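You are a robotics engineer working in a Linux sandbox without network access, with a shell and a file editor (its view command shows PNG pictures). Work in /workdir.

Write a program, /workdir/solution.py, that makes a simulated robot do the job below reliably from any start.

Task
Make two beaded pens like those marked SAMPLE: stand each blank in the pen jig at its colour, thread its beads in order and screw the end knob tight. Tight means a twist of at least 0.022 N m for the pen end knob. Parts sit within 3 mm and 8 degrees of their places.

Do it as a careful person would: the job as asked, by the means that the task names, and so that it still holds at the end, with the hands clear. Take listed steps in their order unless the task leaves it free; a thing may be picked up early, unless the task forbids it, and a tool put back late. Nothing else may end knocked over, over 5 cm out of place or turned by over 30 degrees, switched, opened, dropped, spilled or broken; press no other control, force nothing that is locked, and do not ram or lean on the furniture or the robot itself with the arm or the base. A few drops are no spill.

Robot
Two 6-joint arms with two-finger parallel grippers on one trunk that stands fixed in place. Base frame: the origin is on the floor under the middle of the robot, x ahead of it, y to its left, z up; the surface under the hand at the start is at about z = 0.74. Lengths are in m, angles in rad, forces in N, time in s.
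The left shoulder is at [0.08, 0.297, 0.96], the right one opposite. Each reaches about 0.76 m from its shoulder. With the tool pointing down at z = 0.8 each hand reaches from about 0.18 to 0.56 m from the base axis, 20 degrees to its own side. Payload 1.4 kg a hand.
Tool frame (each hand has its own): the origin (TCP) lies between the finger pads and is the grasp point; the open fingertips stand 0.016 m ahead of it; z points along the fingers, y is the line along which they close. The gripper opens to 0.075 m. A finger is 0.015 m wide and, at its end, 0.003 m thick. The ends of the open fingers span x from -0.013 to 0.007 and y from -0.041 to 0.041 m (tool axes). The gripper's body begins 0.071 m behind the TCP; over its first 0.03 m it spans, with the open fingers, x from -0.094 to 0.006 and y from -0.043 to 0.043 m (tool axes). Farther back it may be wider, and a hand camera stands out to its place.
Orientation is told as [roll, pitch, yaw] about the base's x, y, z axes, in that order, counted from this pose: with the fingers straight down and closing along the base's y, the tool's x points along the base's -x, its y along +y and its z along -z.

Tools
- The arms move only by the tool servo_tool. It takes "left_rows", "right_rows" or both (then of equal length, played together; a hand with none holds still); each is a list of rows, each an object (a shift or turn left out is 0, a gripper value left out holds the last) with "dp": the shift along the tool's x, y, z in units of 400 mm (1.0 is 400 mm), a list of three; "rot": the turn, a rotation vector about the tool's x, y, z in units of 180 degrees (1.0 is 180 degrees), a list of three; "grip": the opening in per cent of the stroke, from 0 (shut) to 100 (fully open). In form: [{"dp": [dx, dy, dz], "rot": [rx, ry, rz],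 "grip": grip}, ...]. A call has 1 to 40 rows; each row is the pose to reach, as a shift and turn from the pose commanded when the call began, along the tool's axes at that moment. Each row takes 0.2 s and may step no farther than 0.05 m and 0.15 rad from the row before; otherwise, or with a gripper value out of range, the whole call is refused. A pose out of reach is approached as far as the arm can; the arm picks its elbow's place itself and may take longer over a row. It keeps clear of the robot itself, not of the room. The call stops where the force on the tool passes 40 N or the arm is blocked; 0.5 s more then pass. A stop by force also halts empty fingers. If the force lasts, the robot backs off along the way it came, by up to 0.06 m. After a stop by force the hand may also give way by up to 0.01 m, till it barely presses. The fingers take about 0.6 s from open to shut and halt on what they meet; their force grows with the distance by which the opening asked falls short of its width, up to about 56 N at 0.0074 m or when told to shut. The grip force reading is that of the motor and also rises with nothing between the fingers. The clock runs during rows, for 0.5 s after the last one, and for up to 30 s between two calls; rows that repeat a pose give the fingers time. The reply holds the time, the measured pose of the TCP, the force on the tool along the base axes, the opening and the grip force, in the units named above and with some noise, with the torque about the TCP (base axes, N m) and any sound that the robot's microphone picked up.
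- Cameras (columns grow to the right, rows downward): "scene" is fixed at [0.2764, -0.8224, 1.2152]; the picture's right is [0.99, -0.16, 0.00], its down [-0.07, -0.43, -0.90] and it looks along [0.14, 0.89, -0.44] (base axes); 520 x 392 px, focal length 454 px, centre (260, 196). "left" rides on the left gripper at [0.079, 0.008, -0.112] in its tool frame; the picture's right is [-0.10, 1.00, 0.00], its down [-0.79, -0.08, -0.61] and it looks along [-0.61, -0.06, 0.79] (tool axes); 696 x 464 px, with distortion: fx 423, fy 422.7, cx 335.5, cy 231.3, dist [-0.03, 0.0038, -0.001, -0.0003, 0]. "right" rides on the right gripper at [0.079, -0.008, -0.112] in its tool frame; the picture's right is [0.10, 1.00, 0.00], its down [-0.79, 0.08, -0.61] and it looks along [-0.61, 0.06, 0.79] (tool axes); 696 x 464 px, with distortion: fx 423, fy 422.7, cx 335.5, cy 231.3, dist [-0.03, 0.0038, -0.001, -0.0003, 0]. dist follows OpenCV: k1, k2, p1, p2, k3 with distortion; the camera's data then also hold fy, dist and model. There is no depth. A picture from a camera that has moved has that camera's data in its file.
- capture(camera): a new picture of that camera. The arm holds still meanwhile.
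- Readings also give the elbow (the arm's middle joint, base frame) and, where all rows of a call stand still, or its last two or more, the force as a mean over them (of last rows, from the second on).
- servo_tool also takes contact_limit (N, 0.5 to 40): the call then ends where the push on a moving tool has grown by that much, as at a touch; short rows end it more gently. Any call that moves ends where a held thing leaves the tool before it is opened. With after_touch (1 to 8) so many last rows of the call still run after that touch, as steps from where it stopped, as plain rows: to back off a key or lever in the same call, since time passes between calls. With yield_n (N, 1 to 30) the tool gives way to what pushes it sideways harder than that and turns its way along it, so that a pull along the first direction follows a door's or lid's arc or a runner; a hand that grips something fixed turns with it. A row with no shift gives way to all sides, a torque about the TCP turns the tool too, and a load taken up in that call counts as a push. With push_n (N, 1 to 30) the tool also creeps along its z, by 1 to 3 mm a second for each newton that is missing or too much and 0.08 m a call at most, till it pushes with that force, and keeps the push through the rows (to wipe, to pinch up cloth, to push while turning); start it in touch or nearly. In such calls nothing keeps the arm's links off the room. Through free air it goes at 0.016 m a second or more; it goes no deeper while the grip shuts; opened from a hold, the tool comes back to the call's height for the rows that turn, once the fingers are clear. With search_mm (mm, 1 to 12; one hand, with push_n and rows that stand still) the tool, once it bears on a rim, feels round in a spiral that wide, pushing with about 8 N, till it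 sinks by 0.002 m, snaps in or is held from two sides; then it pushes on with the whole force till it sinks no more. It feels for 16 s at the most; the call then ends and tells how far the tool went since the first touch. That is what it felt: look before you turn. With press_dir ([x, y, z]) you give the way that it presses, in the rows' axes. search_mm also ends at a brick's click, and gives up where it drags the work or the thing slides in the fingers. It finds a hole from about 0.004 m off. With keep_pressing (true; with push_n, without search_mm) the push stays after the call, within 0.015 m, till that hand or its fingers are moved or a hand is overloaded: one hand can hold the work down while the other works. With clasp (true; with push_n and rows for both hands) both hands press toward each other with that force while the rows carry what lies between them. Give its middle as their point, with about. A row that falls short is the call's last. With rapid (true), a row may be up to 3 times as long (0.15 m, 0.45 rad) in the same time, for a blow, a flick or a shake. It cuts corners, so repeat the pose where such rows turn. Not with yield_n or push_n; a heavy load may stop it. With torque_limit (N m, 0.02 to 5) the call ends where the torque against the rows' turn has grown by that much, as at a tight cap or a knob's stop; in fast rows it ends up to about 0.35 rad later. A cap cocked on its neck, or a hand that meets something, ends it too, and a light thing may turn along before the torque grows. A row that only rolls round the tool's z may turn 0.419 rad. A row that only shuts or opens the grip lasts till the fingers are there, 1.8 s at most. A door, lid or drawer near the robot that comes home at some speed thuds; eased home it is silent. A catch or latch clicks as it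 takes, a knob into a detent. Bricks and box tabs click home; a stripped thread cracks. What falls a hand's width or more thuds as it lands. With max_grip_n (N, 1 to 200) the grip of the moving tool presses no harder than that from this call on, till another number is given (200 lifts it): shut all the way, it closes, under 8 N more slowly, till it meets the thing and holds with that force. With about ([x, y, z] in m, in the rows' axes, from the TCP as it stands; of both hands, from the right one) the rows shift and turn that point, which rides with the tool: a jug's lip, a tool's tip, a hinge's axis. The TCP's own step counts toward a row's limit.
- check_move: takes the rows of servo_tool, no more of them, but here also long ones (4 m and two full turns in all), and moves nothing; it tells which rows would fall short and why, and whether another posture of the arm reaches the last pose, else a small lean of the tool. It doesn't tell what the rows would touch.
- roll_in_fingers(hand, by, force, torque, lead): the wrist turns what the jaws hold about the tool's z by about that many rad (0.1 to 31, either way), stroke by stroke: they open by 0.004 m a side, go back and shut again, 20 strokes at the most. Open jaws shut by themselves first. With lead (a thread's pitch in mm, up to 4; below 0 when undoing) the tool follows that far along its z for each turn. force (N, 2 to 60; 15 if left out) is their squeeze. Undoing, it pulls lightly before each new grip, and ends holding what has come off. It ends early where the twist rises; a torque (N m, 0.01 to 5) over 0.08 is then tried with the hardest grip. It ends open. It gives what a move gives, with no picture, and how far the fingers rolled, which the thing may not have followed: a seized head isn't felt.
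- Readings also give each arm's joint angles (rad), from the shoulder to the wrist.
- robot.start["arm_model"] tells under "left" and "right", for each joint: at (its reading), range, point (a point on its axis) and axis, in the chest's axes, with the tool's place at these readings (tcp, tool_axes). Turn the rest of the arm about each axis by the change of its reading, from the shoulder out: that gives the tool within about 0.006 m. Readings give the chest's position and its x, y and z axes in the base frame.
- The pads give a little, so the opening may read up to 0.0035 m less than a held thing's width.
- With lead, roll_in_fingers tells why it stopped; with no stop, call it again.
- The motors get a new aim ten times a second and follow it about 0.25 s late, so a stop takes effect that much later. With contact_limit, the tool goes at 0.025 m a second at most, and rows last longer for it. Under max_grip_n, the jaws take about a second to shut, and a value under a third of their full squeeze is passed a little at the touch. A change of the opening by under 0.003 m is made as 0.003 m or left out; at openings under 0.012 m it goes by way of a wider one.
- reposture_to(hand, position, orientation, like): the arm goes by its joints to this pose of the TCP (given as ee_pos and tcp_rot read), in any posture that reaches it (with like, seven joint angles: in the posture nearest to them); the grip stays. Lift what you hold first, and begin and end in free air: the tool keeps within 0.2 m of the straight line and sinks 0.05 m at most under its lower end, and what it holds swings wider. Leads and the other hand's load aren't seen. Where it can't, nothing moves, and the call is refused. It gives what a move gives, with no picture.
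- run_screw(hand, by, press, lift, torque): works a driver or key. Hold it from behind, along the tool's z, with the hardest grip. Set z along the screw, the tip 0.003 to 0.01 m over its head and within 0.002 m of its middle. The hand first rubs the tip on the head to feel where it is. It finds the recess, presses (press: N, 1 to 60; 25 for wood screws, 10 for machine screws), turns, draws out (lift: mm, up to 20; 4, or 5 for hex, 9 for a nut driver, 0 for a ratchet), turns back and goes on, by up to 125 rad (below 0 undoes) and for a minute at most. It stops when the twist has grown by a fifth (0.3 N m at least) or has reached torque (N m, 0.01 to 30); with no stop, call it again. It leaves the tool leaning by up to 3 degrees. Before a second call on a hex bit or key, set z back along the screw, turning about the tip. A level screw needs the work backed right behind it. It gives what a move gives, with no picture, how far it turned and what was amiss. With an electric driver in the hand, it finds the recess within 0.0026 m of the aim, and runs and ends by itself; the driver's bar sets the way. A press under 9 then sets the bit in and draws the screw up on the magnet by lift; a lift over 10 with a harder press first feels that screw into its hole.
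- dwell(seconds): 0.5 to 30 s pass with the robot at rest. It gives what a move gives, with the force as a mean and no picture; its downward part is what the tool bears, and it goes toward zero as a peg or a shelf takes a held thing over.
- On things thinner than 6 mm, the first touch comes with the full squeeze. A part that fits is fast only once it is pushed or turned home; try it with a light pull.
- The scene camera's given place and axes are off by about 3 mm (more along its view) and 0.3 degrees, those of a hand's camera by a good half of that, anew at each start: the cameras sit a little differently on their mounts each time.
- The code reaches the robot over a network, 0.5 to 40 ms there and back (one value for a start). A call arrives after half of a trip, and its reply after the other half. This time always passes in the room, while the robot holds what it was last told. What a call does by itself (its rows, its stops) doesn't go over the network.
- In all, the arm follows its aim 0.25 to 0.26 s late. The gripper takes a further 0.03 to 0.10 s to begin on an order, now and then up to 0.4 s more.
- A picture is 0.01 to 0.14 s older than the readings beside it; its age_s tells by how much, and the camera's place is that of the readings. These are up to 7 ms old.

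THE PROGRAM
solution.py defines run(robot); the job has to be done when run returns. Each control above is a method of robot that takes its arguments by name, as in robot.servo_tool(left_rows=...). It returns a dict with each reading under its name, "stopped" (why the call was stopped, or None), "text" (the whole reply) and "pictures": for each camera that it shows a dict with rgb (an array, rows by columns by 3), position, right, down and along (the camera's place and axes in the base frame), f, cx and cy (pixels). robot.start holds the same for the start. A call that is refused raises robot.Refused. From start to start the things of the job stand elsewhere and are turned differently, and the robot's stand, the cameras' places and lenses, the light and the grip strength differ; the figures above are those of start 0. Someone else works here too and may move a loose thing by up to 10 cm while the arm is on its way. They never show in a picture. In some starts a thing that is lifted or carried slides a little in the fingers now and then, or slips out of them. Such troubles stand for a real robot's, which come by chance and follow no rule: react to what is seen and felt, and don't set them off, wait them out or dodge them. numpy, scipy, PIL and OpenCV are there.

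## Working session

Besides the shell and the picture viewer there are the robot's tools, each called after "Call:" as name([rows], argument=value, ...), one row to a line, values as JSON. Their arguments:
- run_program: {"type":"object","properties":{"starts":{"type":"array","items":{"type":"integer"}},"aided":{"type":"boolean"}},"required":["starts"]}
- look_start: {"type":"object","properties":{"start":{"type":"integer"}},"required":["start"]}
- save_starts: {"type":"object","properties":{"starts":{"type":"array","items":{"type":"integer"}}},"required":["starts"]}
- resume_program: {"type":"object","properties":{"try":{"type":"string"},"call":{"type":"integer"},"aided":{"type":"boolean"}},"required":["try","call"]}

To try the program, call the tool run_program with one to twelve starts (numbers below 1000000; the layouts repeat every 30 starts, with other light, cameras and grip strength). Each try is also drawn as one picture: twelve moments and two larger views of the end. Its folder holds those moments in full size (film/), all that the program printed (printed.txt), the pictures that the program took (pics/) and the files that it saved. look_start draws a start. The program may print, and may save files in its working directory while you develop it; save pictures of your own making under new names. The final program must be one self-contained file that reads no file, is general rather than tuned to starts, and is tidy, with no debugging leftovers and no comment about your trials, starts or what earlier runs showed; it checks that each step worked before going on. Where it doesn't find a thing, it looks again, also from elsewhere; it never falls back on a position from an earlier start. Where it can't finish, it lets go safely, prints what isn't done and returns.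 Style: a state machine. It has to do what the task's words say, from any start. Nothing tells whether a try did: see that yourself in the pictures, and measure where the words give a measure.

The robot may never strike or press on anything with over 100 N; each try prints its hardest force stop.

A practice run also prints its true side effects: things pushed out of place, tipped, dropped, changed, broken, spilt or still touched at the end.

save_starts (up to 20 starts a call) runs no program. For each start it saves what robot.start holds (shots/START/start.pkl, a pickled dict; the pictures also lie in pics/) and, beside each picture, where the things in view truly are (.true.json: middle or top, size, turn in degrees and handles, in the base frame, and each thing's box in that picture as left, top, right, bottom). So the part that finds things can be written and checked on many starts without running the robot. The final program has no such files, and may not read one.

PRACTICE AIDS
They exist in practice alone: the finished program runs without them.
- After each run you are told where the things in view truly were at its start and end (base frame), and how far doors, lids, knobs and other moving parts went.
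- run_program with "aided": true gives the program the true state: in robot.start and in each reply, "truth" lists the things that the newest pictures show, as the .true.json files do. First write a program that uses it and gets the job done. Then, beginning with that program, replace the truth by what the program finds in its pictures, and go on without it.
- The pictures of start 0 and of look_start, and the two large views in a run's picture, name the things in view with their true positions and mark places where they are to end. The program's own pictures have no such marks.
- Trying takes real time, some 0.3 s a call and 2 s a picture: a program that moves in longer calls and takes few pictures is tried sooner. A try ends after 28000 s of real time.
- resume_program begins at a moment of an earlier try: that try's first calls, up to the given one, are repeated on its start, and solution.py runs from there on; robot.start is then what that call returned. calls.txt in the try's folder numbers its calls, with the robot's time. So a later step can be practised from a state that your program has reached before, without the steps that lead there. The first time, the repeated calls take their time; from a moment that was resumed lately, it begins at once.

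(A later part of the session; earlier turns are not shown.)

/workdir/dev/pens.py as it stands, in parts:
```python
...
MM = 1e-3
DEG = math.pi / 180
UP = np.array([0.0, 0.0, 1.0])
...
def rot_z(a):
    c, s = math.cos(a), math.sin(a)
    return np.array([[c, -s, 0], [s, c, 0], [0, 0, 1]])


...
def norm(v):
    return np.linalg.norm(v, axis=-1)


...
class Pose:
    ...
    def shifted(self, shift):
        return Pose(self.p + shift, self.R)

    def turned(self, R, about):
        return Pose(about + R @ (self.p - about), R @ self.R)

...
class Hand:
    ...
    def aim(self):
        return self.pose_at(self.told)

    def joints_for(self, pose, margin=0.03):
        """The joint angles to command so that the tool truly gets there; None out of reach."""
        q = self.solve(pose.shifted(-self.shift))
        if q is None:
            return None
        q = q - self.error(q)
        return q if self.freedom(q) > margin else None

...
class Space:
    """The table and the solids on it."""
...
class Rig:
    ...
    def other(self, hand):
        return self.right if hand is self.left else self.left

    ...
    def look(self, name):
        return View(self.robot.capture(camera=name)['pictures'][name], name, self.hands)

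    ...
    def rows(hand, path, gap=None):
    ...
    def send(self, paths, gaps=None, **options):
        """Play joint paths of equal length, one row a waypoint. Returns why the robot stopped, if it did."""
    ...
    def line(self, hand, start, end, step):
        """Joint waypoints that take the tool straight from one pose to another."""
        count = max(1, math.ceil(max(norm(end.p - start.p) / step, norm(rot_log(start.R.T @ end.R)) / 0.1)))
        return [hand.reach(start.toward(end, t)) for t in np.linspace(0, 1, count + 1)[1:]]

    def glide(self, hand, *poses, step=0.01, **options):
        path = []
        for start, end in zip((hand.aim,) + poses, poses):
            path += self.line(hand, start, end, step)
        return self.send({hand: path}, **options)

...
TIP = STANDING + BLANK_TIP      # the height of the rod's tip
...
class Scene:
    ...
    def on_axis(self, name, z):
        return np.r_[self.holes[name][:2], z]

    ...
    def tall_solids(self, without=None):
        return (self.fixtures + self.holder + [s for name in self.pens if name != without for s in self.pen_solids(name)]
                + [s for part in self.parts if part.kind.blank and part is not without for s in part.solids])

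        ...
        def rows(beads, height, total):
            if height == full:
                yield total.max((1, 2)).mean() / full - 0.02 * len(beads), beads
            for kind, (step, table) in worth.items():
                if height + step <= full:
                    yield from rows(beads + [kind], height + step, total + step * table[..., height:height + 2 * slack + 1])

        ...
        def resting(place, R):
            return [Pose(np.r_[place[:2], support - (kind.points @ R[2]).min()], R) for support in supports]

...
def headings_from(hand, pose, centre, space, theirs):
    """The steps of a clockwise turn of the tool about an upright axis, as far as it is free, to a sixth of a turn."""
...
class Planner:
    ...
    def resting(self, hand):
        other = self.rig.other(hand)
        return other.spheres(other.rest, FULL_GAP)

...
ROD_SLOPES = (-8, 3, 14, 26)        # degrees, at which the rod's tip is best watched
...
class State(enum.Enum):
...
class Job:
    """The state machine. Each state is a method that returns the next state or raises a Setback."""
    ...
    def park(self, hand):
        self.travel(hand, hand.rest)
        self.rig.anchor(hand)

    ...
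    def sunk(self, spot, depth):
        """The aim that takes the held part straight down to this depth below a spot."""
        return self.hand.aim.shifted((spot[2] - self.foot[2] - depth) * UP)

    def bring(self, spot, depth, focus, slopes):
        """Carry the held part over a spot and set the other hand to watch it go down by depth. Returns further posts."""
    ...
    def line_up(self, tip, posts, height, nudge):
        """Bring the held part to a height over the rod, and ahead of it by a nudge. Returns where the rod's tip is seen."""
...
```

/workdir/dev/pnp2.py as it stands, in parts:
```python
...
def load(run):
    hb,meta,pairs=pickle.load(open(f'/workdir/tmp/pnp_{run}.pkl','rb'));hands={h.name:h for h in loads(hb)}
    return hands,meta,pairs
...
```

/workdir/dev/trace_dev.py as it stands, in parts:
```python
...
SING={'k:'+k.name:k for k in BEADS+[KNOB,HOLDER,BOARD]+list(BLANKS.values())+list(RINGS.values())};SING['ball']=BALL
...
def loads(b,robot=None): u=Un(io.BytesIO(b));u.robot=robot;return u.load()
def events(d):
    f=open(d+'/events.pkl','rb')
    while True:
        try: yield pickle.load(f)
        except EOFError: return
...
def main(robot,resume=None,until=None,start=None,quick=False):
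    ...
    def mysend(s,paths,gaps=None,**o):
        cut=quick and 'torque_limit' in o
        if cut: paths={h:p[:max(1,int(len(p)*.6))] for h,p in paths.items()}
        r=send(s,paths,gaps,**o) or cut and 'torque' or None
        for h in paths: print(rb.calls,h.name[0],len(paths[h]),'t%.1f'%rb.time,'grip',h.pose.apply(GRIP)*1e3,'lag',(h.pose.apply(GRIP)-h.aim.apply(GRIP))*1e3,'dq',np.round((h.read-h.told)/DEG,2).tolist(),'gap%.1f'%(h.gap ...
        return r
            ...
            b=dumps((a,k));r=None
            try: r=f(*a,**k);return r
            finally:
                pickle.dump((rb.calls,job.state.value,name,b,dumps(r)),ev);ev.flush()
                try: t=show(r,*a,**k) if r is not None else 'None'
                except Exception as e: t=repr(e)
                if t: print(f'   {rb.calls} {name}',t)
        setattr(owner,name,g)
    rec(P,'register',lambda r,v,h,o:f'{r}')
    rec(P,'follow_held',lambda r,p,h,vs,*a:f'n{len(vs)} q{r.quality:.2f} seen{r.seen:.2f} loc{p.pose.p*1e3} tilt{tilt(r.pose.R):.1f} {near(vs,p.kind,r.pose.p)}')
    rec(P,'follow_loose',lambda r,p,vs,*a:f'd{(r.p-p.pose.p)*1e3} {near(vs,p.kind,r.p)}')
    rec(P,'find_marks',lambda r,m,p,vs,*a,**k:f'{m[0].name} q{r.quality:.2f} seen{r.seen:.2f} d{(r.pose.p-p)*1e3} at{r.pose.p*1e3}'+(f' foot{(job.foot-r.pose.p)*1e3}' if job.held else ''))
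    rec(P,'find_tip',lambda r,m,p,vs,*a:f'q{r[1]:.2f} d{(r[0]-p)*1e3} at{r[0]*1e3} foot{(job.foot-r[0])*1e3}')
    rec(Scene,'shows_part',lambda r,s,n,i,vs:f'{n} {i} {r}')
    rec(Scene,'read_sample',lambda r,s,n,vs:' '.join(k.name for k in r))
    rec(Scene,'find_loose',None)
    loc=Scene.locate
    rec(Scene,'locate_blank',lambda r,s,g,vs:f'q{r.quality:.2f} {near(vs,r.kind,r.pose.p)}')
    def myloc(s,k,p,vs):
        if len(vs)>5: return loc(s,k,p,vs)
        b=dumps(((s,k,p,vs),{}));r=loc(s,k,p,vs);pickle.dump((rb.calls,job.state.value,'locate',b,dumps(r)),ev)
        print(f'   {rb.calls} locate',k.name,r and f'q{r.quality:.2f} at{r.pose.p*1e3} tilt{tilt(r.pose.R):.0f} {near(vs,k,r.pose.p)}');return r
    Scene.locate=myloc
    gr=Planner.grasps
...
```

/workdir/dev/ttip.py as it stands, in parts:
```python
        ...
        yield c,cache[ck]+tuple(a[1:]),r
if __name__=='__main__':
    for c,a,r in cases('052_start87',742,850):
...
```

View /workdir/tmp/a.png

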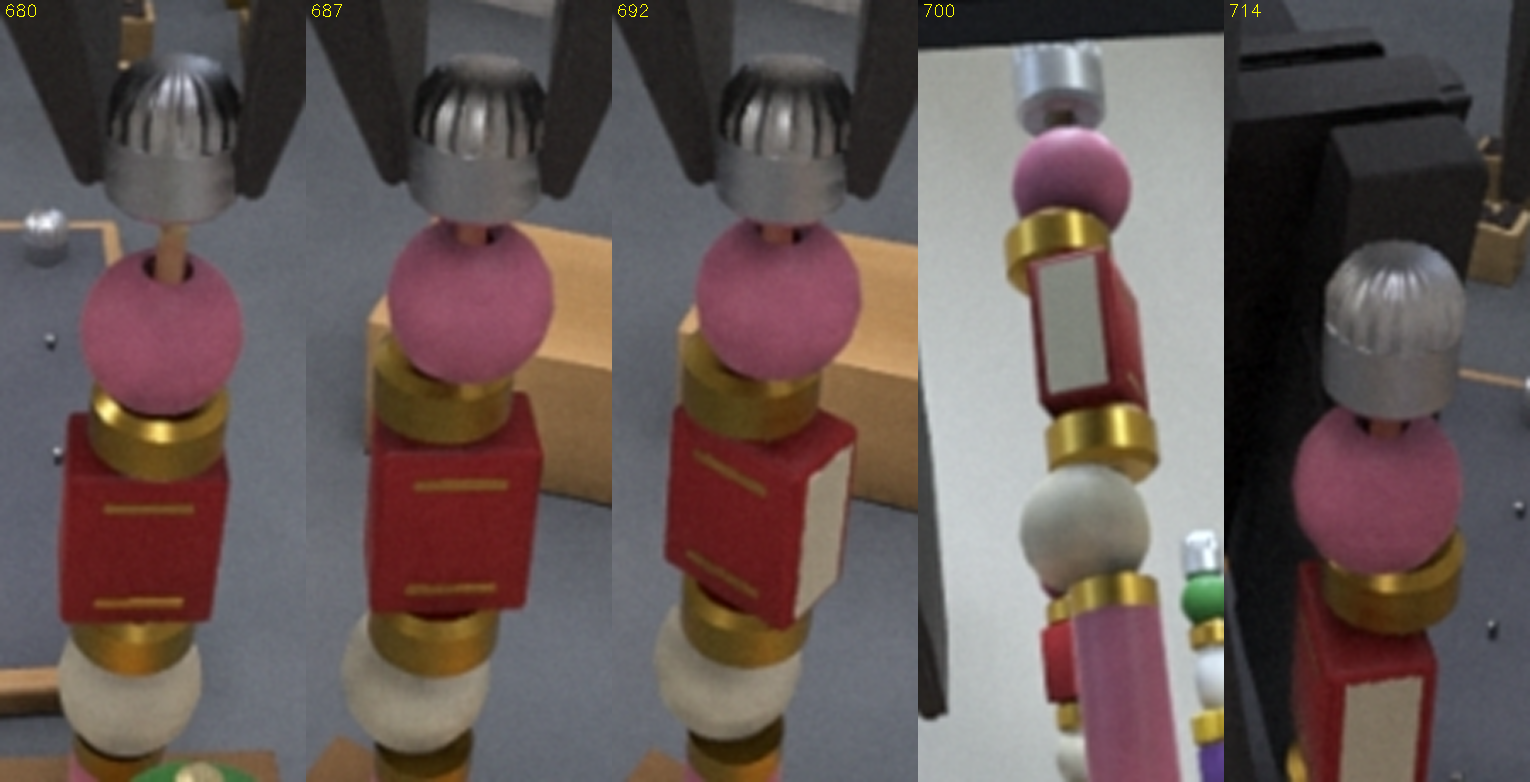

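```bash
cd /workdir; cat dev/why.py | head -40; python - <<'EOF'
import sys;sys.path.insert(0,'dev')
from trace_dev import *
import itertools
for call,state,name,b,r in events('runs/055_start72'):
    if state=='test_knob':
        a,k=loads(b);v=a[2][0]
        for t in v.truth: print(t)
        break
EOF
```

```text
import sys;sys.path.insert(0,'/workdir/dev')
from ov import *
def job_at(run,ck):
    class R: Refused=KeyError
    return loads(open(glob.glob(rundir(run)+'/ck/'+ck+'*')[0],'rb').read(),R())[0]
def report(rig,scene,hand,q,gap,tag):
    other=rig.other(hand);theirs=other.spheres(other.told,other.gap,True);sp=hand.spheres(q,gap,True);space=scene.space()
    d=space.distances(sp);i,j=np.unravel_index(d.argmin(),d.shape);p=hand.pose_at(q)
    print(tag,hand.name,'tcp',p.p*1e3,'yaw%.0f pitch%.0f'%(heading(ahead(p.R))/DEG,math.atan2(p.R[:,2]@ahead(p.R),-p.R[2,2])/DEG),'q',q/DEG,'clear%.1f'%(space.clearance(sp)*1e3),'sphere',i-len(sp),sp[i]*1e3,'solid',space.solids[j]*1e3,'sep%.1f'%(separation(sp,theirs)*1e3))
def dry():
    def send(s,paths,gaps=None,**o):
        for h,p in paths.items():
            h.told=p[-1].copy();h.read=h.told.copy()
            if gaps and gaps.get(h): h.gap=gaps[h]
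    Rig.send=send;Rig.playable=lambda s,h,p:len(p)
{'name': 'pink pen blank', 'centre': [0.497, -0.006, 0.828], 'size': [0.012, 0.012, 0.164], 'yaw': -128.0, 'tilt': 2, 'foot_top_z': [0.746, 0.91]}
{'name': 'cream ball bead', 'centre': [0.496, -0.005, 0.842], 'size': [0.018, 0.018, 0.016], 'yaw': 35.0, 'tilt': 2, 'foot_top_z': [0.834, 0.85]}
{'name': 'gold spacer bead', 'centre': [0.498, -0.074, 0.884], 'size': [0.016, 0.016, 0.008], 'yaw': -113.0, 'tilt': 0, 'foot_top_z': [0.88, 0.888]}
{'name': 'red book bead', 'centre': [0.495, -0.006, 0.869], 'size': [0.018, 0.012, 0.022], 'yaw': -121.0, 'tilt': 2, 'foot_top_z': [0.857, 0.88]}
{'name': 'gold spacer bead', 'centre': [0.495, -0.007, 0.884], 'size': [0.016, 0.016, 0.008], 'yaw': 115.0, 'tilt': 2, 'foot_top_z': [0.88, 0.888]}
{'name': 'pink ball bead', 'centre': [0.495, -0.006, 0.896], 'size': [0.018, 0.018, 0.016], 'yaw': 45.0, 'tilt': 2, 'foot_top_z': [0.887, 0.904]}
{'name': 'teal pen blank', 'centre': [0.498, -0.075, 0.828], 'size': [0.012, 0.012, 0.164], 'yaw': -56.0, 'tilt': 0, 'foot_top_z': [0.746, 0.91]}
{'name': 'purple cube bead', 'centre': [0.498, -0.075, 0.841], 'size': [0.015, 0.015, 0.015], 'yaw': -72.0, 'tilt': 0, 'foot_top_z': [0.834, 0.849]}
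{'name': 'yellow daisy bead', 'centre': [0.497, -0.075, 0.854], 'size': [0.021, 0.021, 0.01], 'yaw': -81.0, 'tilt': 0, 'foot_top_z': [0.849, 0.859]}
{'name': 'white barrel bead', 'centre': [0.498, -0.074, 0.869], 'size': [0.015, 0.015, 0.021], 'yaw': 72.0, 'tilt': 0, 'foot_top_z': [0.859, 0.88]}
{'name': 'gold spacer bead', 'centre': [0.496, -0.006, 0.854], 'size': [0.016, 0.016, 0.008], 'yaw': -76.0, 'tilt': 2, 'foot_top_z': [0.85, 0.858]}
{'name': 'green ball bead', 'centre': [0.498, -0.075, 0.896], 'size': [0.018, 0.018, 0.016], 'yaw': 131.0, 'tilt': 0, 'foot_top_z': [0.888, 0.904]}
{'name': 'pen end knob', 'centre': [0.492, 0.138, 0.748], 'size': [0.014, 0.014, 0.016], 'yaw': -10.0, 'tilt': 0, 'foot_top_z': [0.74, 0.755]}
{'name': 'pen end knob', 'centre': [0.495, -0.007, 0.916], 'size': [0.014, 0.014, 0.016], 'yaw': -93.0, 'tilt': 2, 'foot_top_z': [0.908, 0.924]}
{'name': 'bead board', 'centre': [0.395, 0.147, 0.746], 'size': [0.18, 0.095, 0.012], 'yaw': -77.0, 'tilt': 0, 'foot_top_z': [0.74, 0.752]}
{'name': 'pen blank holder', 'centre': [0.619, 0.171, 0.76], 'size': [0.12, 0.06, 0.04], 'yaw': -64.0, 'tilt': 0, 'foot_top_z': [0.74, 0.78]}
```

```bash
cd /workdir; cat > dev/zig.py <<'EOF'
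import sys,glob,os;sys.path.insert(0,'/workdir/dev')
import trace_dev as T
from trace_dev import *
class U2(T.Un):
    def persistent_load(s,k): return None if isinstance(k,tuple) or k=='robot' else T.SING[k]
def views_in(o,depth=0):
    if isinstance(o,View): yield o
    elif isinstance(o,(list,tuple)) and depth<3:
        for x in o: yield from views_in(x,depth+1)
def zig(truth,name):
    pen=[t for t in truth if t['name']==name+' pen blank']
    if not pen or abs(pen[0]['centre'][2]-.828)>.012 or pen[0]['centre'][0]>.56: return None
    c=np.array(pen[0]['centre']);bs=[t for t in truth if 'bead' in t['name'] and 'board' not in t['name'] and norm(np.array(t['centre'])[:2]-c[:2])<.012 and .005<t['centre'][2]-c[2]<.072]
    if len(bs)<3: return None
    P=np.array([c]+[t['centre'] for t in bs]);A=np.c_[np.ones(len(P)),P[:,2]-c[2]]
    best=None
    for i,j in itertools.combinations(range(len(P)),2):
        d=norm(P[:,:2]-(P[i,:2]+(P[:,2:]-P[i,2])/(P[j,2]-P[i,2]+1e-9)*(P[j,:2]-P[i,:2])))
        if best is None or d.sum()<best.sum(): best=d
    k=best.argmax();return best[k]*1e3,(['blank']+[t['name'] for t in bs])[k],max(t['tilt'] for t in bs)
if __name__=='__main__':
  n=bad=0
  for run in sorted(sum([glob.glob(f'/workdir/runs/{a}*') for a in sys.argv[1:]],[])):
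    if not os.path.exists(run+'/events.pkl'): continue
    seen={};rows={'pink':[],'teal':[]}
    try:
      for call,state,name,b,r in events(run):
        if name in('find_loose','follow_loose','locate','register'): continue
        try: a,k=U2(io.BytesIO(b)).load()
        except Exception: continue
        for v in views_in(a):
            if getattr(v,'truth',None) and v.call not in seen:
                seen[v.call]=1
                for nm in rows:
                    z=zig(v.truth,nm)
                    if z: rows[nm].append((v.call,state,*z))
    except Exception as e: print(run,repr(e))
    for nm,r in rows.items():
        r.sort()
        if not any(x[1]=='test_knob' for x in r): continue
        n+=1;hi=[x for x in r if x[2]>2.1]
        if hi: bad+=1;print(os.path.basename(run),nm,len(hi),'first',hi[0][:2],'%.1f'%hi[0][2],hi[0][3:],'last',hi[-1][:2],'%.1f'%hi[-1][2],'end',r[-1][:2],'%.1f'%r[-1][2])
  print(n,bad)
EOF
time python dev/zig.py 04 05
```

```text
044_start45 pink 1 first (690, 'test_knob') 2.7 ('pink ball bead', 3) last (690, 'test_knob') 2.7 end (690, 'test_knob') 2.7
045_start45 pink 17 first (682, 'test_knob') 2.6 ('pink ball bead', 2) last (794, 'tighten') 3.8 end (794, 'tighten') 3.8
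052_start87 pink 65 first (301, 'thread') 2.1 ('blank', 0) last (664, 'thread') 2.1 end (1226, 'tighten') 0.8
61 3
real	0m2.095s
user	0m2.199s
sys	0m0.084s
```

```bash
cd /workdir; for r in 044_start45 045_start45; do echo $r; grep -n "start_knob" -A22 runs/$r/log.txt | head -26 | cut -c1-170; awk '$1>=664 && $1<=692' runs/$r/moves.txt | cut -c1-190; done; sed -n '/^def headings_from/,/^$/p' src/70_plan.py; grep -n "YAW_STEP =" src/*
```

```text
044_start45
1:== 663 start_knob ('pink', 5) t0 real0
2-   669 settle n1 miss[-0.3  0.6 -4.3]
3-   671 register True
4-   671 follow_held n2 q1.88 seen0.56 loc[2.5 0.1 9.1] tilt0.2 e[2.4 0.7 0.5] T0
5-   671 find_tip q0.89 d[ 1.  -1.9 -0.5] at[497.6  43.1 909.5] foot[-1.5  2.5  9.3]
6-   673 settle n2 miss[ 0.1  0.3 -0.2]
7-   675 register True
8-   675 follow_held n2 q1.94 seen0.56 loc[2.5 0.1 9.2] tilt0.2 e[1.8 0.4 0.5] T0
9-   675 find_tip q0.86 d[-0.5 -0.7  0. ] at[497.1  42.4 909.5] foot[0.7 1.  5.2]
10-   682 settle n7 miss[ 0.1  0.4 -0.1]
11-   684 register True
12-   684 follow_held n2 q1.90 seen0.56 loc[2.5 0.1 9.2] tilt0.1 e[ 1.2 -0.2 -0.3] T0
13-   684 find_tip q0.85 d[-0.  -0.5  0. ] at[497.1  41.9 909.5] foot[0.1 0.9 5.4]
14-== 688 test_knob ('pink', 5) t791 real57
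15-   690 find_marks pink ball q1.86 seen0.88 d[-2.4 -2.1 -1.4] at[495.   40.1 907.4] foot[ 2.4  2.1 12.4]
16-   690 find_marks pink ball q1.96 seen0.90 d[ 2.8 -5.   7.8] at[499.   37.2 904.6] foot[-1.6  5.1 15.3]
17:== 690 start_knob ('pink', 5) t793 real65
18-   698 settle n2 miss[15.7 -1.6 22.8]
19-   700 register True
20-   700 follow_held n2 q1.55 seen0.54 loc[ 1.  -0.2  8.3] tilt5.3 e[ 0.7 -1.8 -1.6] T9
21-   700 find_tip q0.13 d[8.1 4.6 4.3] at[504.7  49.7 914.3] foot[ 9.7 -6.6 33.4]
22-   705 register True
23-   705 follow_held n2 q1.65 seen0.53 loc[ 0.8 -0.1  8.1] tilt5.2 e[ 0.6 -1.4 -1.8] T10
24-   705 find_tip q0.11 d[4.5 2.8 6.3] at[501.2  47.9 916.3] foot[13.  -4.4 31.2]
25-   710 register True
26-   710 follow_held n2 q1.60 seen0.54 loc[ 0.8 -0.4  8.2] tilt5.2 e[ 0.4 -1.4 -1.7] T10
665 l 10 t763.7 grip [497.8  45.8 946.9] lag [-0.   0.3  0.5] dq [0.08, 0.02, -0.14, 0.21, 0.04, 0.29] gap13.2 F [-7.6, 7.1, -2.3] 
667 r 15 t767.6 grip [458.4 -52.1 925.4] lag [ 1.1 -2.1 -0.1] dq [-0.16, -0.01, 0.18, -0.33, 0.13, 0.28] gap74.9 F [-5.1, -1.1, -0.1] 
669 l 4 t769.0 grip [497.5  46.1 927.1] lag [-0.3  0.6 -4.3] dq [0.05, 0.15, 0.66, -0.49, 0.05, 0.2] gap13.2 F [-4.2, 3.8, -1.9] 
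672 l 4 t771.5 grip [499.9  44.4 924.7] lag [0.9 0.8 1.3] dq [-0.12, -0.32, 0.32, -0.35, 0.03, 0.06] gap13.2 F [0.9, -0.8, 0.2] 
673 l 4 t772.8 grip [499.1  43.9 923.1] lag [0.8 0.8 0.8] dq [-0.01, -0.43, 0.65, -0.61, 0.04, 0.14] gap13.2 F [5.6, -6.5, 1.6] 
676 l 4 t774.7 grip [499.6  43.5 925.1] lag [1.2 0.7 1.7] dq [-0.04, -0.05, -0.25, 0.09, -0.01, -0.05] gap13.2 F [7.8, -6.9, 2.2] 
677 l 4 t776.0 grip [499.1  43.8 923.1] lag [1.3 0.9 1. ] dq [-0.1, 0.01, -0.21, 0.03, -0.05, -0.07] gap13.2 F [0.6, -1.1, 1.3] 
678 l 4 t777.4 grip [497.6  45.  919.7] lag [ 0.1  2.4 -2.6] dq [-0.13, 0.03, 0.48, -0.22, -0.06, -0.09] gap13.2 F [1.7, -1.3, 1.0] 
679 l 4 t778.7 grip [498.4  43.7 922.8] lag [ 0.2  1.8 -1.4] dq [-0.09, 0.08, 0.11, 0.04, -0.07, -0.09] gap13.2 F [2.6, -2.3, 0.5] 
680 l 4 t780.0 grip [498.1  43.9 922.8] lag [-0.3  2.  -1.8] dq [-0.11, 0.03, 0.26, 0.03, -0.07, -0.08] gap13.2 F [3.4, -3.1, 1.8] 
681 l 4 t781.4 grip [498.4  43.7 923.1] lag [-0.3  2.1 -1.8] dq [-0.1, 0.09, 0.17, 0.13, -0.08, -0.08] gap13.2 F [-1.0, -0.1, -0.3] 
682 l 4 t782.7 grip [498.5  43.3 923.3] lag [-0.4  1.7 -1.8] dq [-0.03, 0.13, 0.08, 0.19, -0.05, -0.07] gap13.2 F [0.4, 0.2, 1.8] 
685 l 6 t785.0 grip [499.4  43.5 916.7] lag [0.5 1.9 2.6] dq [-0.06, 0.16, -0.89, 0.99, 0.19, -0.06] gap13.2 F [2.3, -2.7, 3.0] 
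687 r 15 t788.6 grip [ 293.7 -327.5  994.6] lag [-0.6  2.5  0. ] dq [0.41, -0.13, 0.08, 0.11, 0.01, 0.38] gap74.9 F [3.1, -1.6, 1.6] 
688 l 8 t790.7 grip [499.1  41.4 916.5] lag [ 1.7 -0.   2.3] dq [-0.04, -0.29, 0.2, -0.56, 0.48, -0.03] gap13.2 F [5.3, -4.6, 2.3] 
689 l 7 t792.7 grip [498.5  41.5 928.2] lag [ 1.2  0.  -5.9] dq [0.02, 0.35, 0.86, -1.29, 0.39, -0.06] gap13.2 F [5.6, -3.3, 0.0] 
691 l 7 t794.7 grip [497.1  42.2 958.3] lag [-0.3  0.8 -5.9] dq [-0.02, 0.37, 0.57, -0.43, 0.35, -0.12] gap13.2 F [-0.8, 1.2, -2.4] 
045_start45
1:== 663 start_knob ('pink', 5) t0 real0
2-   669 settle n1 miss[ 0.   0.2 -1.4]
3-   671 register True
4-   671 follow_held n2 q1.93 seen0.55 loc[ 2.5 -0.1  9.1] tilt0.1 e[2.8 1.1 0.4] T0
5-   671 find_tip q0.90 d[ 1.5 -1.4 -0.5] at[498.2  43.6 909.5] foot[-1.7  1.4 12.2]
6-   674 settle n3 miss[0.1 0.1 0. ]
7-   676 register True
8-   676 follow_held n2 q1.90 seen0.56 loc[2.5 0.2 9.2] tilt0.1 e[2.1 1.  0.8] T0
9-   676 find_tip q0.94 d[-0.5 -0.2  0. ] at[497.7  43.4 909.5] foot[0.5 0.6 5.5]
10-== 680 test_knob ('pink', 5) t782 real31
11-   682 find_marks pink ball q1.91 seen0.88 d[-2.2 -2.6 -0.7] at[496.1  40.8 906.7] foot[ 2.2  2.6 12.7]
12-   682 find_marks pink ball q1.95 seen0.90 d[ 2.  -6.7  8. ] at[500.3  37.8 903.7] foot[-2.   5.6 15.8]
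13-== 685 tighten ('pink', 6) t789 real43
14-   688 find_marks pink blank q1.45 seen1.00 d[-0.2 -0.2  0. ] at[496.5  44.8 795. ]
15-   692 settle n3 miss[-0.1  1.   0.3]
16-   693 grip 10.9 F22.1 z805.9
17-   701 find_marks pink ball q0.73 seen0.71 d[ 0.6 -0.7  1.9] at[497.3  44.4 916.7]
18-   703 find_marks pink ball q0.18 seen0.08 d[-2.6 -0.3  0.1] at[494.1  44.8 914.9]
19-== 715 inspect ('teal', 5) t837 real171
20-   722 locate cream ball None
21-   722 locate white barrel None
22-   722 locate end knob q1.53 at[495.5 301.1 755.8] tilt0 e[ 0.5 -0.9 -0.2] T0
23-   722 locate gold spacer None
--
34:== 737 start_knob ('teal', 5) t867 real192
35-   743 settle n1 miss[-0.9 -0.5  0.4]
665 l 10 t763.7 grip [497.4  45.7 946.7] lag [-0.4  0.2  0.3] dq [0.06, -0.63, 1.06, -0.79, -0.16, 0.03] gap13.2 F [-2.6, 1.9, -1.1] 
667 r 15 t767.6 grip [458.2 -51.5 926.1] lag [ 0.9 -1.5  0.5] dq [-0.09, -0.11, -0.02, 0.13, 0.11, 0.21] gap74.9 F [-0.9, -0.2, -0.4] 
669 l 4 t769.0 grip [497.8  45.7 930. ] lag [-0.   0.2 -1.4] dq [0.02, -0.03, 0.35, -0.3, -0.07, 0.01] gap13.2 F [1.6, -1.2, 0.7] 
672 l 4 t771.6 grip [498.8  45.  923.7] lag [-0.6  0.6  0.4] dq [-0.02, -0.41, 0.62, -0.34, -0.08, -0.03] gap13.2 F [-6.5, 4.8, -0.9] 
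673 l 4 t772.9 grip [499.9  44.2 922. ] lag [-0.1  0.2 -0.9] dq [-0.01, -0.29, 0.73, -0.63, -0.14, -0.06] gap13.2 F [-7.5, 5.1, -1.4] 
674 l 4 t774.2 grip [499.5  44.5 923.3] lag [-0.3  0.1 -0.7] dq [-0.01, -0.26, 0.59, -0.47, -0.19, -0.05] gap13.2 F [-0.3, -1.2, 0.3] 
677 l 6 t776.5 grip [500.3  44.8 916.5] lag [0.6 0.4 3.5] dq [-0.05, -0.56, 0.3, -0.29, 0.04, -0.28] gap13.2 F [4.8, -4.5, 4.7] 
679 r 15 t780.1 grip [ 294.8 -328.9  991.6] lag [ 0.4  1.2 -3. ] dq [0.06, 0.21, 0.49, -0.48, -0.24, -0.25] gap74.9 F [-0.7, 0.3, -2.2] 
680 l 8 t782.3 grip [500.7  41.6 916.2] lag [ 1.3 -2.1  3.2] dq [0.06, -0.12, -0.3, -0.16, 0.23, 0.34] gap13.2 F [3.3, -2.1, 2.7] 
681 l 7 t784.2 grip [499.5  42.6 927.8] lag [ 0.1 -1.  -5.3] dq [-0.12, 0.5, 0.34, -0.62, -0.3, 0.02] gap13.2 F [-0.8, -0.4, -0.9] 
683 l 7 t786.2 grip [499.5  42.8 916.1] lag [ 0.2 -0.8  3.1] dq [-0.14, -0.24, -0.21, 0.16, -0.3, 0.01] gap13.2 F [0.1, 0.2, 1.0] 
684 l 1 t787.2 grip [499.6  43.1 916.1] lag [ 0.3 -0.5  3.1] dq [-0.08, -0.24, -0.23, 0.22, -0.18, 0.04] gap28.4 F [0.2, -0.5, 1.7] 
685 l 7 t789.1 grip [498.4  43.8 942. ] lag [-0.9  0.2 -6. ] dq [-0.08, 0.56, 0.22, -0.07, -0.18, 0.01] gap28.4 F [-0.9, -0.5, -1.4] 
687 l 16 t794.3 grip [466.   74.2 816. ] lag [ 0.5 -1.1  1.5] dq [0.0, -0.03, -0.03, -0.31, 0.08, 0.29] gap36.3 F [0.3, 0.1, 0.9] 
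689 l 7 t796.3 grip [495.   49.1 813.4] lag [1.1 1.8 1. ] dq [-0.17, 0.05, 0.21, -0.66, -0.16, -0.12] gap36.3 F [-1.8, 0.3, 1.2] 
690 l 4 t797.6 grip [493.5  49.4 803.8] lag [-0.4  2.2 -0.7] dq [-0.16, -0.03, 0.28, -0.14, -0.21, -0.16] gap36.3 F [-0.6, 0.1, 1.3] 
691 l 4 t799.0 grip [495.2  48.7 804.9] lag [ 0.6  2.5 -0.1] dq [-0.25, -0.03, 0.16, -0.12, -0.27, -0.27] gap36.3 F [-1.5, 0.6, -1.3] 
692 l 4 t800.3 grip [493.9  48.2 804.8] lag [-0.1  2.6  0.2] dq [-0.19, -0.19, 0.33, -0.08, -0.19, -0.3] gap36.3 F [-1.6, 1.0, 1.4] 
def headings_from(hand, pose, centre, space, theirs):
    """The steps of a clockwise turn of the tool about an upright axis, as far as it is free, to a sixth of a turn."""
    turns = []
    for turn in -np.arange(1, 9) * YAW_STEP:
        q = hand.joints_for(pose.turned(rot_z(turn), centre), 0.07)
        if q is None or min(space.clearance(hand.spheres(q, 0.03)), separation(hand.spheres(q, 0.03), theirs)) < 0.003:
            break
        turns.append(turn)
    if not turns:
        raise Setback(f'the {hand.name} hand has no room to turn')
    return turns

src/70_plan.py:10:YAW_STEP = 7 * DEG
```

```bash
cd /workdir; ls runs/045_start45/ck runs/044_start45/ck; cat > dev/exp_knob.py <<'EOF'
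import sys;sys.path.insert(0,'/workdir/dev')
from trace_dev import *
import trace_dev
def show(job,tag):
    rb=job.rig.robot;job.rig.look(job.hand.name);T=rb.truth
    pen=[t for t in T if t['name']==job.name+' pen blank']
    if not pen: print(tag,'no pen');return
    c=np.array(pen[0]['centre']);s=[t for t in T if 'board' not in t['name'] and norm(np.array(t['centre'])[:2]-c[:2])<.012]
    s.sort(key=lambda t:t['centre'][2])
    o=np.array([497,round(job.scene.holes[job.name][1]*1e3),0])
    print(tag,rb.calls,' '.join('%s(%d,%d,%d|%d/%d)'%(t['name'].replace('pen end ','')[:2],*np.round(np.array(t['centre'])*1e3-o),t['tilt'],t['yaw']) for t in s),'F',job.rig.reply[job.hand.name+'_contact_force'],file=sys.__stdout__ if False else OUT)
def start_knob(self):
    rig, hand = self.rig, self.hand
    tip = self.scene.on_axis(self.name, TIP)
    tip = self.line_up(tip, self.bring(tip, self.descent, tip, ROD_SLOPES), 0.0055, NUDGE)
    show(self,'lined')
    self.seated = self.sunk(tip, 0.0055)
    for q in rig.line(hand,hand.aim,self.seated,0.002):
        rig.send({hand:[q]});show(self,'down')
    self.park(rig.other(hand))
    centre = (hand.pose @ self.held.pose).p
    yaws = headings_from(hand, hand.aim, centre, Space(self.scene.tall_solids(self.name)), self.planner.resting(hand))
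    for q in [hand.joints_for(hand.aim.turned(rot_z(yaw), centre), 0) for yaw in yaws]:
        rig.send({hand:[q]});show(self,'turn')
    return State.DONE
def main(robot,ck,nudge=0):
    global OUT,NUDGE
    OUT=sys.stdout;NUDGE=nudge;Job.start_knob=start_knob
    trace_dev.main(robot,resume=ck)
EOF
cat > solution.py <<'EOF'
import sys;sys.path.insert(0,'/workdir/dev')
import exp_knob
def run(robot):
    exp_knob.main(robot,'/workdir/runs/045_start45/ck/663_start_knob.pkl')
EOF
python -c "import solution"; grep -n "if resume" -A3 dev/trace_dev.py
```

```text
runs/044_start45/ck:
663_start_knob.pkl
688_test_knob.pkl
690_start_knob.pkl
710_recover.pkl
711_start_knob.pkl
730_recover.pkl
731_set_down.pkl
740_choose.pkl
740_inspect.pkl
754_pick.pkl
769_start_knob.pkl
805_test_knob.pkl
810_choose.pkl
810_tighten.pkl
833_recover.pkl
836_survey.pkl
883_choose.pkl
883_tighten.pkl
904_recover.pkl

runs/045_start45/ck:
663_start_knob.pkl
680_test_knob.pkl
685_choose.pkl
685_tighten.pkl
715_choose.pkl
715_inspect.pkl
722_pick.pkl
737_start_knob.pkl
772_test_knob.pkl
777_choose.pkl
777_tighten.pkl
806_choose.pkl
806_finish.pkl
110:    if resume:
111-        job,rb.calls=loads(open(resume,'rb').read(),rb);job.rig.note(robot.start)
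112:    if resume:
113-        for k,v in dict(searched=False,errands=[],retried=False,misses=0,seated=None).items(): job.__dict__.setdefault(k,v)
114-        for h in job.rig.hands: h.__dict__.setdefault('adrift',False)
115-    else: job=Job(rb)
```

Call:
resume_program(try="045_start45", call=663, aided=true)

```text
start 45: the program ran to its end; ended at 800 s after 54 calls; force stops 0; side effects: pen end1 is still touched; picture: runs/057_start45/film.png
truly, at the start (base frame, m): pink pen blank middle [0.651, 0.131, 0.827], turned -74.0 degrees; cream ball bead middle [0.533, -0.099, 0.748], turned -9.0 degrees; gold spacer bead middle [0.386, -0.283, 0.752], turned -91.0 degrees; red book bead middle [0.554, 0.204, 0.751], turned 157.0 degrees; gold spacer bead middle [0.626, -0.025, 0.744], turned -12.0 degrees; pink ball bead middle [0.317, 0.021, 0.748], turned 30.0 degrees; teal pen blank middle [0.635, 0.189, 0.827], turned -74.0 degrees; purple cube bead middle [0.516, 0.192, 0.755], turned -166.0 degrees; yellow daisy bead middle [0.434, -0.284, 0.753], turned -91.0 degrees; white barrel bead middle [0.375, -0.001, 0.75], turned 53.0 degrees; gold spacer bead middle [0.388, -0.191, 0.752], turned -91.0 degrees; green ball bead middle [0.652, 0.031, 0.748], turned -92.0 degrees; pen end knob middle [0.495, 0.302, 0.756], turned 147.0 degrees; pen end knob middle [0.458, 0.202, 0.756], turned -90.0 degrees; orange cube bead middle [0.387, -0.237, 0.755], turned -91.0 degrees; blue ball bead middle [0.458, 0.294, 0.756], turned -90.0 degrees
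truly, at the end (base frame, m): pink pen blank middle [0.499, 0.043, 0.828], turned -127.0 degrees; cream ball bead middle [0.499, 0.042, 0.842], turned -10.0 degrees; gold spacer bead middle [0.499, 0.043, 0.854], turned -156.0 degrees; red book bead middle [0.499, 0.041, 0.869], turned 103.0 degrees; gold spacer bead middle [0.498, -0.026, 0.884], turned -9.0 degrees; pink ball bead middle [0.499, 0.041, 0.896], turned 6.0 degrees; teal pen blank middle [0.498, -0.026, 0.828], turned -58.0 degrees; purple cube bead middle [0.498, -0.026, 0.841], turned 140.0 degrees; yellow daisy bead middle [0.498, -0.025, 0.854], turned -57.0 degrees; white barrel bead middle [0.498, -0.026, 0.869], turned 45.0 degrees; gold spacer bead middle [0.499, 0.041, 0.884], turned -114.0 degrees; green ball bead middle [0.497, -0.026, 0.896], turned -98.0 degrees; pen end knob middle [0.495, 0.302, 0.756], turned 146.0 degrees; pen end knob middle [0.5, 0.04, 0.916], turned -108.0 degrees; pen blank holder middle [0.639, 0.16, 0.76], turned -74.0 degrees; bead board middle [0.481, 0.225, 0.746], turned -90.0 degrees
,-1,828|2/-114) cr(0,-2,842|2/9) go(0,-1,854|2/-107) re(-1,-2,869|2/149) go(0,-2,884|2/-74) pi(-1,-3,896|2/49) kn(-1,-3,924|1/-53) F [-0.2, -2.3, 2.9]
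down 689 pi(0,-1,828|2/-114) cr(0,-2,842|2/9) go(0,-1,854|2/-107) re(-1,-2,869|2/149) go(0,-2,884|2/-74) pi(-1,-3,896|2/49) kn(-1,-3,922|1/-53) F [4.3, -4.1, 1.5]
down 691 pi(0,-1,828|2/-114) cr(0,-2,842|2/9) go(0,-1,854|2/-107) re(-1,-2,869|2/149) go(0,-2,884|2/-74) pi(-1,-3,896|2/49) kn(-1,-3,920|0/-53) F [0.6, -0.2, 0.1]
down 693 pi(0,-1,828|2/-114) cr(0,-2,842|2/9) go(0,-1,854|2/-107) re(-1,-2,869|2/149) go(0,-2,884|2/-74) pi(-1,-3,896|2/49) kn(0,-3,920|1/-53) F [-0.1, 0.5, 0.8]
down 695 pi(1,-1,828|1/-124) cr(0,-2,842|1/-7) go(0,-2,854|1/-153) re(0,-3,869|1/106) go(0,-3,884|1/-111) pi(0,-3,896|1/8) kn(1,-3,917|1/-53) F [-0.7, -0.4, -0.2]
down 697 pi(1,-1,828|1/-124) cr(0,-2,842|1/-7) go(0,-1,854|1/-152) re(0,-2,869|1/106) go(0,-2,884|1/-111) pi(0,-2,896|1/9) kn(0,-2,916|1/-52) F [-0.3, -0.6, 1.6]
down 699 pi(1,-1,828|1/-124) cr(0,-1,842|1/-7) go(0,-1,854|1/-152) re(0,-2,869|1/106) go(0,-2,884|1/-111) pi(0,-2,896|1/9) kn(0,-2,916|1/-52) F [-3.3, 2.2, 0.3]
turn 703 pi(1,-1,828|1/-124) cr(1,-2,842|1/-7) go(0,-1,854|1/-153) re(0,-2,869|1/106) go(0,-2,884|1/-111) pi(0,-2,896|1/8) kn(1,-2,916|1/-59) F [5.9, -4.7, 2.7]
turn 705 pi(1,-1,828|1/-125) cr(1,-2,842|1/-8) go(1,-1,854|1/-153) re(1,-2,869|1/105) go(1,-2,884|1/-112) pi(1,-3,896|1/8) kn(1,-3,916|1/-67) F [2.2, -3.4, 2.9]
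turn 707 pi(1,-1,828|1/-126) cr(1,-2,842|1/-8) go(1,-2,854|1/-154) re(1,-3,869|1/105) go(1,-3,884|1/-113) pi(1,-3,896|1/7) kn(2,-3,916|1/-73) F [-1.1, -0.2, 1.2]
turn 709 pi(2,-1,828|1/-126) cr(1,-2,842|1/-9) go(1,-2,854|1/-154) re(1,-3,869|1/104) go(1,-3,884|1/-113) pi(1,-4,896|1/7) kn(2,-4,916|1/-80) F [4.5, -3.7, 2.6]
turn 711 pi(2,-1,828|1/-127) cr(1,-2,842|1/-9) go(1,-2,854|1/-155) re(1,-3,869|1/104) go(2,-3,884|1/-113) pi(2,-3,896|1/6) kn(2,-3,916|1/-87) F [5.5, -4.2, 1.8]
turn 713 pi(2,-2,828|2/-127) cr(1,-2,842|2/-10) go(1,-2,854|2/-155) re(2,-3,869|2/104) go(2,-3,884|2/-114) pi(2,-4,896|2/6) kn(2,-4,916|2/-95) F [4.8, -3.1, 2.1]
turn 715 pi(2,-2,828|2/-127) cr(2,-3,842|2/-10) go(2,-3,854|2/-156) re(2,-4,869|2/103) go(2,-4,884|2/-114) pi(2,-4,896|2/6) kn(3,-5,916|2/-101) F [5.4, -4.4, 3.7]
turn 717 pi(2,-2,828|2/-127) cr(2,-3,842|2/-10) go(2,-2,854|2/-156) re(2,-4,869|2/103) go(2,-4,884|2/-114) pi(2,-4,896|2/6) kn(3,-5,916|2/-108) F [6.3, -3.8, 2.8]

SUM calls 717 t 799 real 72 pens {'pink': 5, 'teal': 5} tight set() setbacks []
```

```bash
cd /workdir; cat > dev/exp_knob.py <<'EOF'
import sys;sys.path.insert(0,'/workdir/dev')
from trace_dev import *
import trace_dev,zig
def state(job):
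    rb=job.rig.robot;job.rig.look(job.hand.name);T=rb.truth
    pen=[t for t in T if t['name']==job.name+' pen blank']
    if not pen: return None
    c=np.array(pen[0]['centre']);s=[t for t in T if 'board' not in t['name'] and norm(np.array(t['centre'])[:2]-c[:2])<.014]
    s.sort(key=lambda t:t['centre'][2]);o=np.array([497,round(job.scene.holes[job.name][1]*1e3),0])
    return s,[('(%d,%d,%d|%d)'%(*np.round(np.array(t['centre'])*1e3-o),t['tilt'])) for t in s],(zig.zig(T,job.name) or [0])[0]
def diff(a,b):
    if not(a and b) or len(a[0])!=len(b[0]): return '?'
    return ' '.join('%d'%((y['yaw']-x['yaw']+180)%360-180) for x,y in zip(a[0],b[0]))
def say(*a): print(*a,file=OUT)
def main(robot,ck,f):
    global OUT
    OUT=sys.stdout;Job.start_knob=f
    trace_dev.main(robot,resume=ck)
EOF
cat > solution.py <<'EOF'
import sys;sys.path.insert(0,'/workdir/dev')
import exp_knob
from exp_knob import *
def f(self):
    rig, hand = self.rig, self.hand
    tip = self.scene.on_axis(self.name, TIP)
    posts=self.bring(tip, self.descent, tip, ROD_SLOPES)
    for nudge in (0,0,1,-1,2,-2):
        tip = self.line_up(tip, posts, 0.0055, nudge*MM)
        a=state(self);say('nudge',nudge,'est',(self.foot-tip)*1e3,a[1][0],a[1][-2:])
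        for q in rig.line(hand,hand.aim,self.sunk(tip, 0.0055),0.001):
            rig.send({hand:[q]});b=state(self)
            if b[1][-1]!=a[1][-1] or set(diff(a,b).split())-{'0'}: say('  ',b[1][0],b[1][-2:],diff(a,b),'zig%.1f'%b[2],'foot',(self.foot-tip)*1e3)
            a=b
        rig.glide(hand,hand.aim.shifted(.016*UP),step=.002);b=state(self);say('  up',b[1][0],b[1][-2:],diff(a,b))
        if b[0][0]['centre'][2]>.831: break
    return State.DONE
def run(robot):
    exp_knob.main(robot,'/workdir/runs/045_start45/ck/663_start_knob.pkl',f)
EOF
python -c "import solution"
```

```text
(no output)
```

Call:
resume_program(try="045_start45", call=663, aided=true)

```text
start 45: the program ran to its end; ended at 785 s after 39 calls; force stops 0; side effects: pen end1 is still touched; picture: runs/058_start45/film.png
truly, at the start (base frame, m): pink pen blank middle [0.651, 0.131, 0.827], turned -74.0 degrees; cream ball bead middle [0.533, -0.099, 0.748], turned -9.0 degrees; gold spacer bead middle [0.386, -0.283, 0.752], turned -91.0 degrees; red book bead middle [0.554, 0.204, 0.751], turned 157.0 degrees; gold spacer bead middle [0.626, -0.025, 0.744], turned -12.0 degrees; pink ball bead middle [0.317, 0.021, 0.748], turned 30.0 degrees; teal pen blank middle [0.635, 0.189, 0.827], turned -74.0 degrees; purple cube bead middle [0.516, 0.192, 0.755], turned -166.0 degrees; yellow daisy bead middle [0.434, -0.284, 0.753], turned -91.0 degrees; white barrel bead middle [0.375, -0.001, 0.75], turned 53.0 degrees; gold spacer bead middle [0.388, -0.191, 0.752], turned -91.0 degrees; green ball bead middle [0.652, 0.031, 0.748], turned -92.0 degrees; pen end knob middle [0.495, 0.302, 0.756], turned 147.0 degrees; pen end knob middle [0.458, 0.202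, 0.756], turned -90.0 degrees; orange cube bead middle [0.387, -0.237, 0.755], turned -91.0 degrees; blue ball bead middle [0.458, 0.294, 0.756], turned -90.0 degrees
truly, at the end (base frame, m): pink pen blank middle [0.498, 0.044, 0.837], turned -113.0 degrees; cream ball bead middle [0.498, 0.045, 0.851], turned 12.0 degrees; gold spacer bead middle [0.498, 0.044, 0.863], turned -109.0 degrees; red book bead middle [0.498, 0.044, 0.878], turned 148.0 degrees; gold spacer bead middle [0.498, -0.026, 0.884], turned -9.0 degrees; pink ball bead middle [0.497, 0.044, 0.905], turned 27.0 degrees; teal pen blank middle [0.498, -0.026, 0.828], turned -58.0 degrees; purple cube bead middle [0.498, -0.026, 0.841], turned 140.0 degrees; yellow daisy bead middle [0.498, -0.025, 0.854], turned -57.0 degrees; white barrel bead middle [0.498, -0.026, 0.869], turned 45.0 degrees; gold spacer bead middle [0.497, 0.044, 0.893], turned -74.0 degrees; green ball bead middle [0.497, -0.026, 0.896], turned -98.0 degrees; pen end knob middle [0.495, 0.302, 0.756], turned 146.0 degrees; pen end knob middle [0.497, 0.044, 0.925], turned -53.0 degrees; bead board middle [0.409, -0.214, 0.746], turned -91.0 degrees; pen blank holder middle [0.639, 0.16, 0.76], turned -74.0 degrees
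nudge 0 est [0.9 0.2 5.7] (0,-1,828|2) ['(-1,-3,896|2)', '(0,-2,922|1)']
   (0,-1,828|2) ['(-1,-3,896|2)', '(0,-2,921|1)'] 0 0 0 0 0 0 0 zig1.0 foot [0.9 0.2 4.2]
   (0,-1,828|2) ['(-1,-3,896|2)', '(0,-2,920|1)'] 0 0 0 0 0 0 0 zig1.0 foot [0.9 0.2 3.7]
   (0,-1,828|1) ['(-1,-2,896|1)', '(-1,-1,916|1)'] 1 3 -2 -1 0 -22 1 zig0.9 foot [-0.4  1.2 -0.5]
   (1,-1,828|1) ['(0,-1,896|1)', '(0,-1,916|1)'] 0 0 0 0 0 0 -1 zig1.0 foot [ 0.5  1.2 -1.7]
  up (1,-1,837|1) ['(0,-1,905|1)', '(0,-1,925|1)'] 0 0 0 0 0 0 0

SUM calls 702 t 784 real 38 pens {'pink': 5, 'teal': 5} tight set() setbacks []
```

```bash
cd /workdir; cat > solution.py <<'EOF'
import sys;sys.path.insert(0,'/workdir/dev')
import exp_knob
from exp_knob import *
def f(self):
    rig, hand = self.rig, self.hand
    tip = self.scene.on_axis(self.name, TIP)
    posts=self.bring(tip, self.descent, tip, ROD_SLOPES)
    for nudge in (0,0,1,-1,2,-2):
        tip = self.line_up(tip, posts, 0.0055, nudge*MM)
        a=state(self);say('nudge',nudge,'est',(self.foot-tip)*1e3,a[1][0],a[1][-2:])
        for q in rig.line(hand,hand.aim,self.sunk(tip, 0.0055),0.001):
            rig.send({hand:[q]});b=state(self)
            if set(diff(a,b).split())-{'0'}: say('  ',a[1][-1],b[1][0],b[1][-2:],diff(a,b),'zig%.1f'%b[2],'foot',(self.foot-tip)*1e3)
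            a=b
        centre = (hand.pose @ self.held.pose).p;aim=hand.aim
        for turn in (10,20,30):
            rig.glide(hand,aim.turned(rot_z(turn*DEG),centre))
            rig.glide(hand,hand.aim.shifted(.014*UP),step=.002);b=state(self);say('  up',turn,b[1][0],b[1][-2:],diff(a,b))
            if b[0][0]['centre'][2]<.830: break
            rig.glide(hand,hand.aim.shifted(-.014*UP),step=.002)
        else: break
    return State.DONE
def run(robot):
    exp_knob.main(robot,'/workdir/runs/045_start45/ck/663_start_knob.pkl',f)
EOF
python -c "import solution"
```

```text
(no output)
```

Call:
resume_program(try="045_start45", call=663, aided=true)

```text
start 45: the program ran to its end; ended at 1446 s after 618 calls; force stops 0; side effects: none; picture: runs/059_start45/film.png
truly, at the start (base frame, m): pink pen blank middle [0.651, 0.131, 0.827], turned -74.0 degrees; cream ball bead middle [0.533, -0.099, 0.748], turned -9.0 degrees; gold spacer bead middle [0.386, -0.283, 0.752], turned -91.0 degrees; red book bead middle [0.554, 0.204, 0.751], turned 157.0 degrees; gold spacer bead middle [0.626, -0.025, 0.744], turned -12.0 degrees; pink ball bead middle [0.317, 0.021, 0.748], turned 30.0 degrees; teal pen blank middle [0.635, 0.189, 0.827], turned -74.0 degrees; purple cube bead middle [0.516, 0.192, 0.755], turned -166.0 degrees; yellow daisy bead middle [0.434, -0.284, 0.753], turned -91.0 degrees; white barrel bead middle [0.375, -0.001, 0.75], turned 53.0 degrees; gold spacer bead middle [0.388, -0.191, 0.752], turned -91.0 degrees; green ball bead middle [0.652, 0.031, 0.748], turned -92.0 degrees; pen end knob middle [0.495, 0.302, 0.756], turned 147.0 degrees; pen end knob middle [0.458, 0.202, 0.756], turned -90.0 degrees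; orange cube bead middle [0.387, -0.237, 0.755], turned -91.0 degrees; blue ball bead middle [0.458, 0.294, 0.756], turned -90.0 degrees
truly, at the end (base frame, m): pink pen blank middle [0.499, 0.046, 0.828], turned -146.0 degrees; cream ball bead middle [0.5, 0.047, 0.842], turned -31.0 degrees; gold spacer bead middle [0.501, 0.048, 0.854], turned -166.0 degrees; red book bead middle [0.501, 0.048, 0.869], turned 88.0 degrees; gold spacer bead middle [0.366, 0.029, 0.749], turned -58.0 degrees; pink ball bead middle [0.502, 0.049, 0.896], turned -18.0 degrees; teal pen blank middle [0.416, 0.059, 0.749], turned -100.0 degrees; purple cube bead middle [0.404, 0.052, 0.749], turned 122.0 degrees; yellow daisy bead middle [0.392, 0.044, 0.75], turned 123.0 degrees; white barrel bead middle [0.378, 0.036, 0.749], turned -58.0 degrees; gold spacer bead middle [0.502, 0.049, 0.884], turned -136.0 degrees; green ball bead middle [0.355, 0.022, 0.749], turned 122.0 degrees; pen end knob middle [0.341, 0.013, 0.75], turned 122.0 degrees; pen end knob middle [0.502, 0.049, 0.915], turned -37.0 degrees; orange cube bead middle [0.385, -0.237, 0.755], turned -91.0 degrees; blue ball bead middle [0.457, 0.294, 0.756], turned -90.0 degrees
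nudge 0 est [-0.   0.4  5.9] (0,-1,828|2) ['(-1,-3,896|2)', '(-1,-2,922|1)']
   (1,-3,921|1) (0,-1,828|1) ['(-1,-2,896|1)', '(0,-2,917|1)'] -4 -6 -17 -18 -22 -29 0 zig1.0 foot [ 0.4 -0.   0.8]
   (0,-2,917|1) (0,-1,828|1) ['(-1,-1,896|1)', '(-1,-1,916|1)'] 1 0 0 0 0 0 1 zig1.2 foot [ 0.   1.1 -1. ]
  up 10 (0,0,838|1) ['(-1,-1,906|1)', '(-1,-1,926|1)'] 7 8 7 7 8 7 10
  up 20 (1,0,836|1) ['(0,0,904|1)', '(0,0,924|1)'] 17 18 17 17 18 17 20
  up 30 (-1,2,828|3) ['(-4,4,896|3)', '(-4,5,916|3)'] 23 24 23 23 24 23 26
nudge 0 est [0.9 0.3 5.5] (0,0,828|1) ['(-2,-1,896|1)', '(-1,-1,922|1)']
   (0,-1,918|1) (0,0,828|1) ['(0,0,896|1)', '(-1,0,916|1)'] -1 5 -1 5 17 11 0 zig1.7 foot [ 0.7  0.6 -1.7]
   (-1,0,916|1) (1,0,828|1) ['(0,-1,896|1)', '(-1,-1,916|1)'] 1 0 0 0 0 0 0 zig1.0 foot [ 0.7  0.5 -1.8]
  up 10 (0,0,841|0) ['(0,0,909|0)', '(0,0,929|0)'] 9 10 10 9 10 10 10
  up 20 (0,1,840|1) ['(0,2,908|1)', '(-1,2,928|2)'] 17 17 17 17 17 17 17
start_knob: the rod of the pink pen is not seen
start_knob: the rod of the pink pen is not seen
set_down: the left hand was stopped: stopped in row 24 (left hand): the held thing left the tool; the commanded pose is now the measured one
start_knob: out of reach for the left hand
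start_knob: the rod of the teal pen is not seen
start_knob: the rod of the pink pen is not seen
start_knob: the rod of the pink pen is not seen
inspect: the end knob is no longer where it was
SUM calls 1281 t 1445 real 836 pens {'pink': 5, 'teal': 5} tight set() setbacks ["663:start_knob('pink', 5)", "732:start_knob('pink', 5)", "751:set_down('pink', 5)", "834:start_knob('teal', 5)", "894:start_knob('teal', 5)", "914:set_down('teal', 5)", "948:set_down('teal', 5)", "980:set_down('pink', 5)", "1013:set_down('teal', 5)", "1054:start_knob('pink', 5)", "1074:start_knob('pink', 5)", "1094:set_down('pink', 5)", "1102:inspect('teal', 5)", "1184:pick('teal', 5)"]
```

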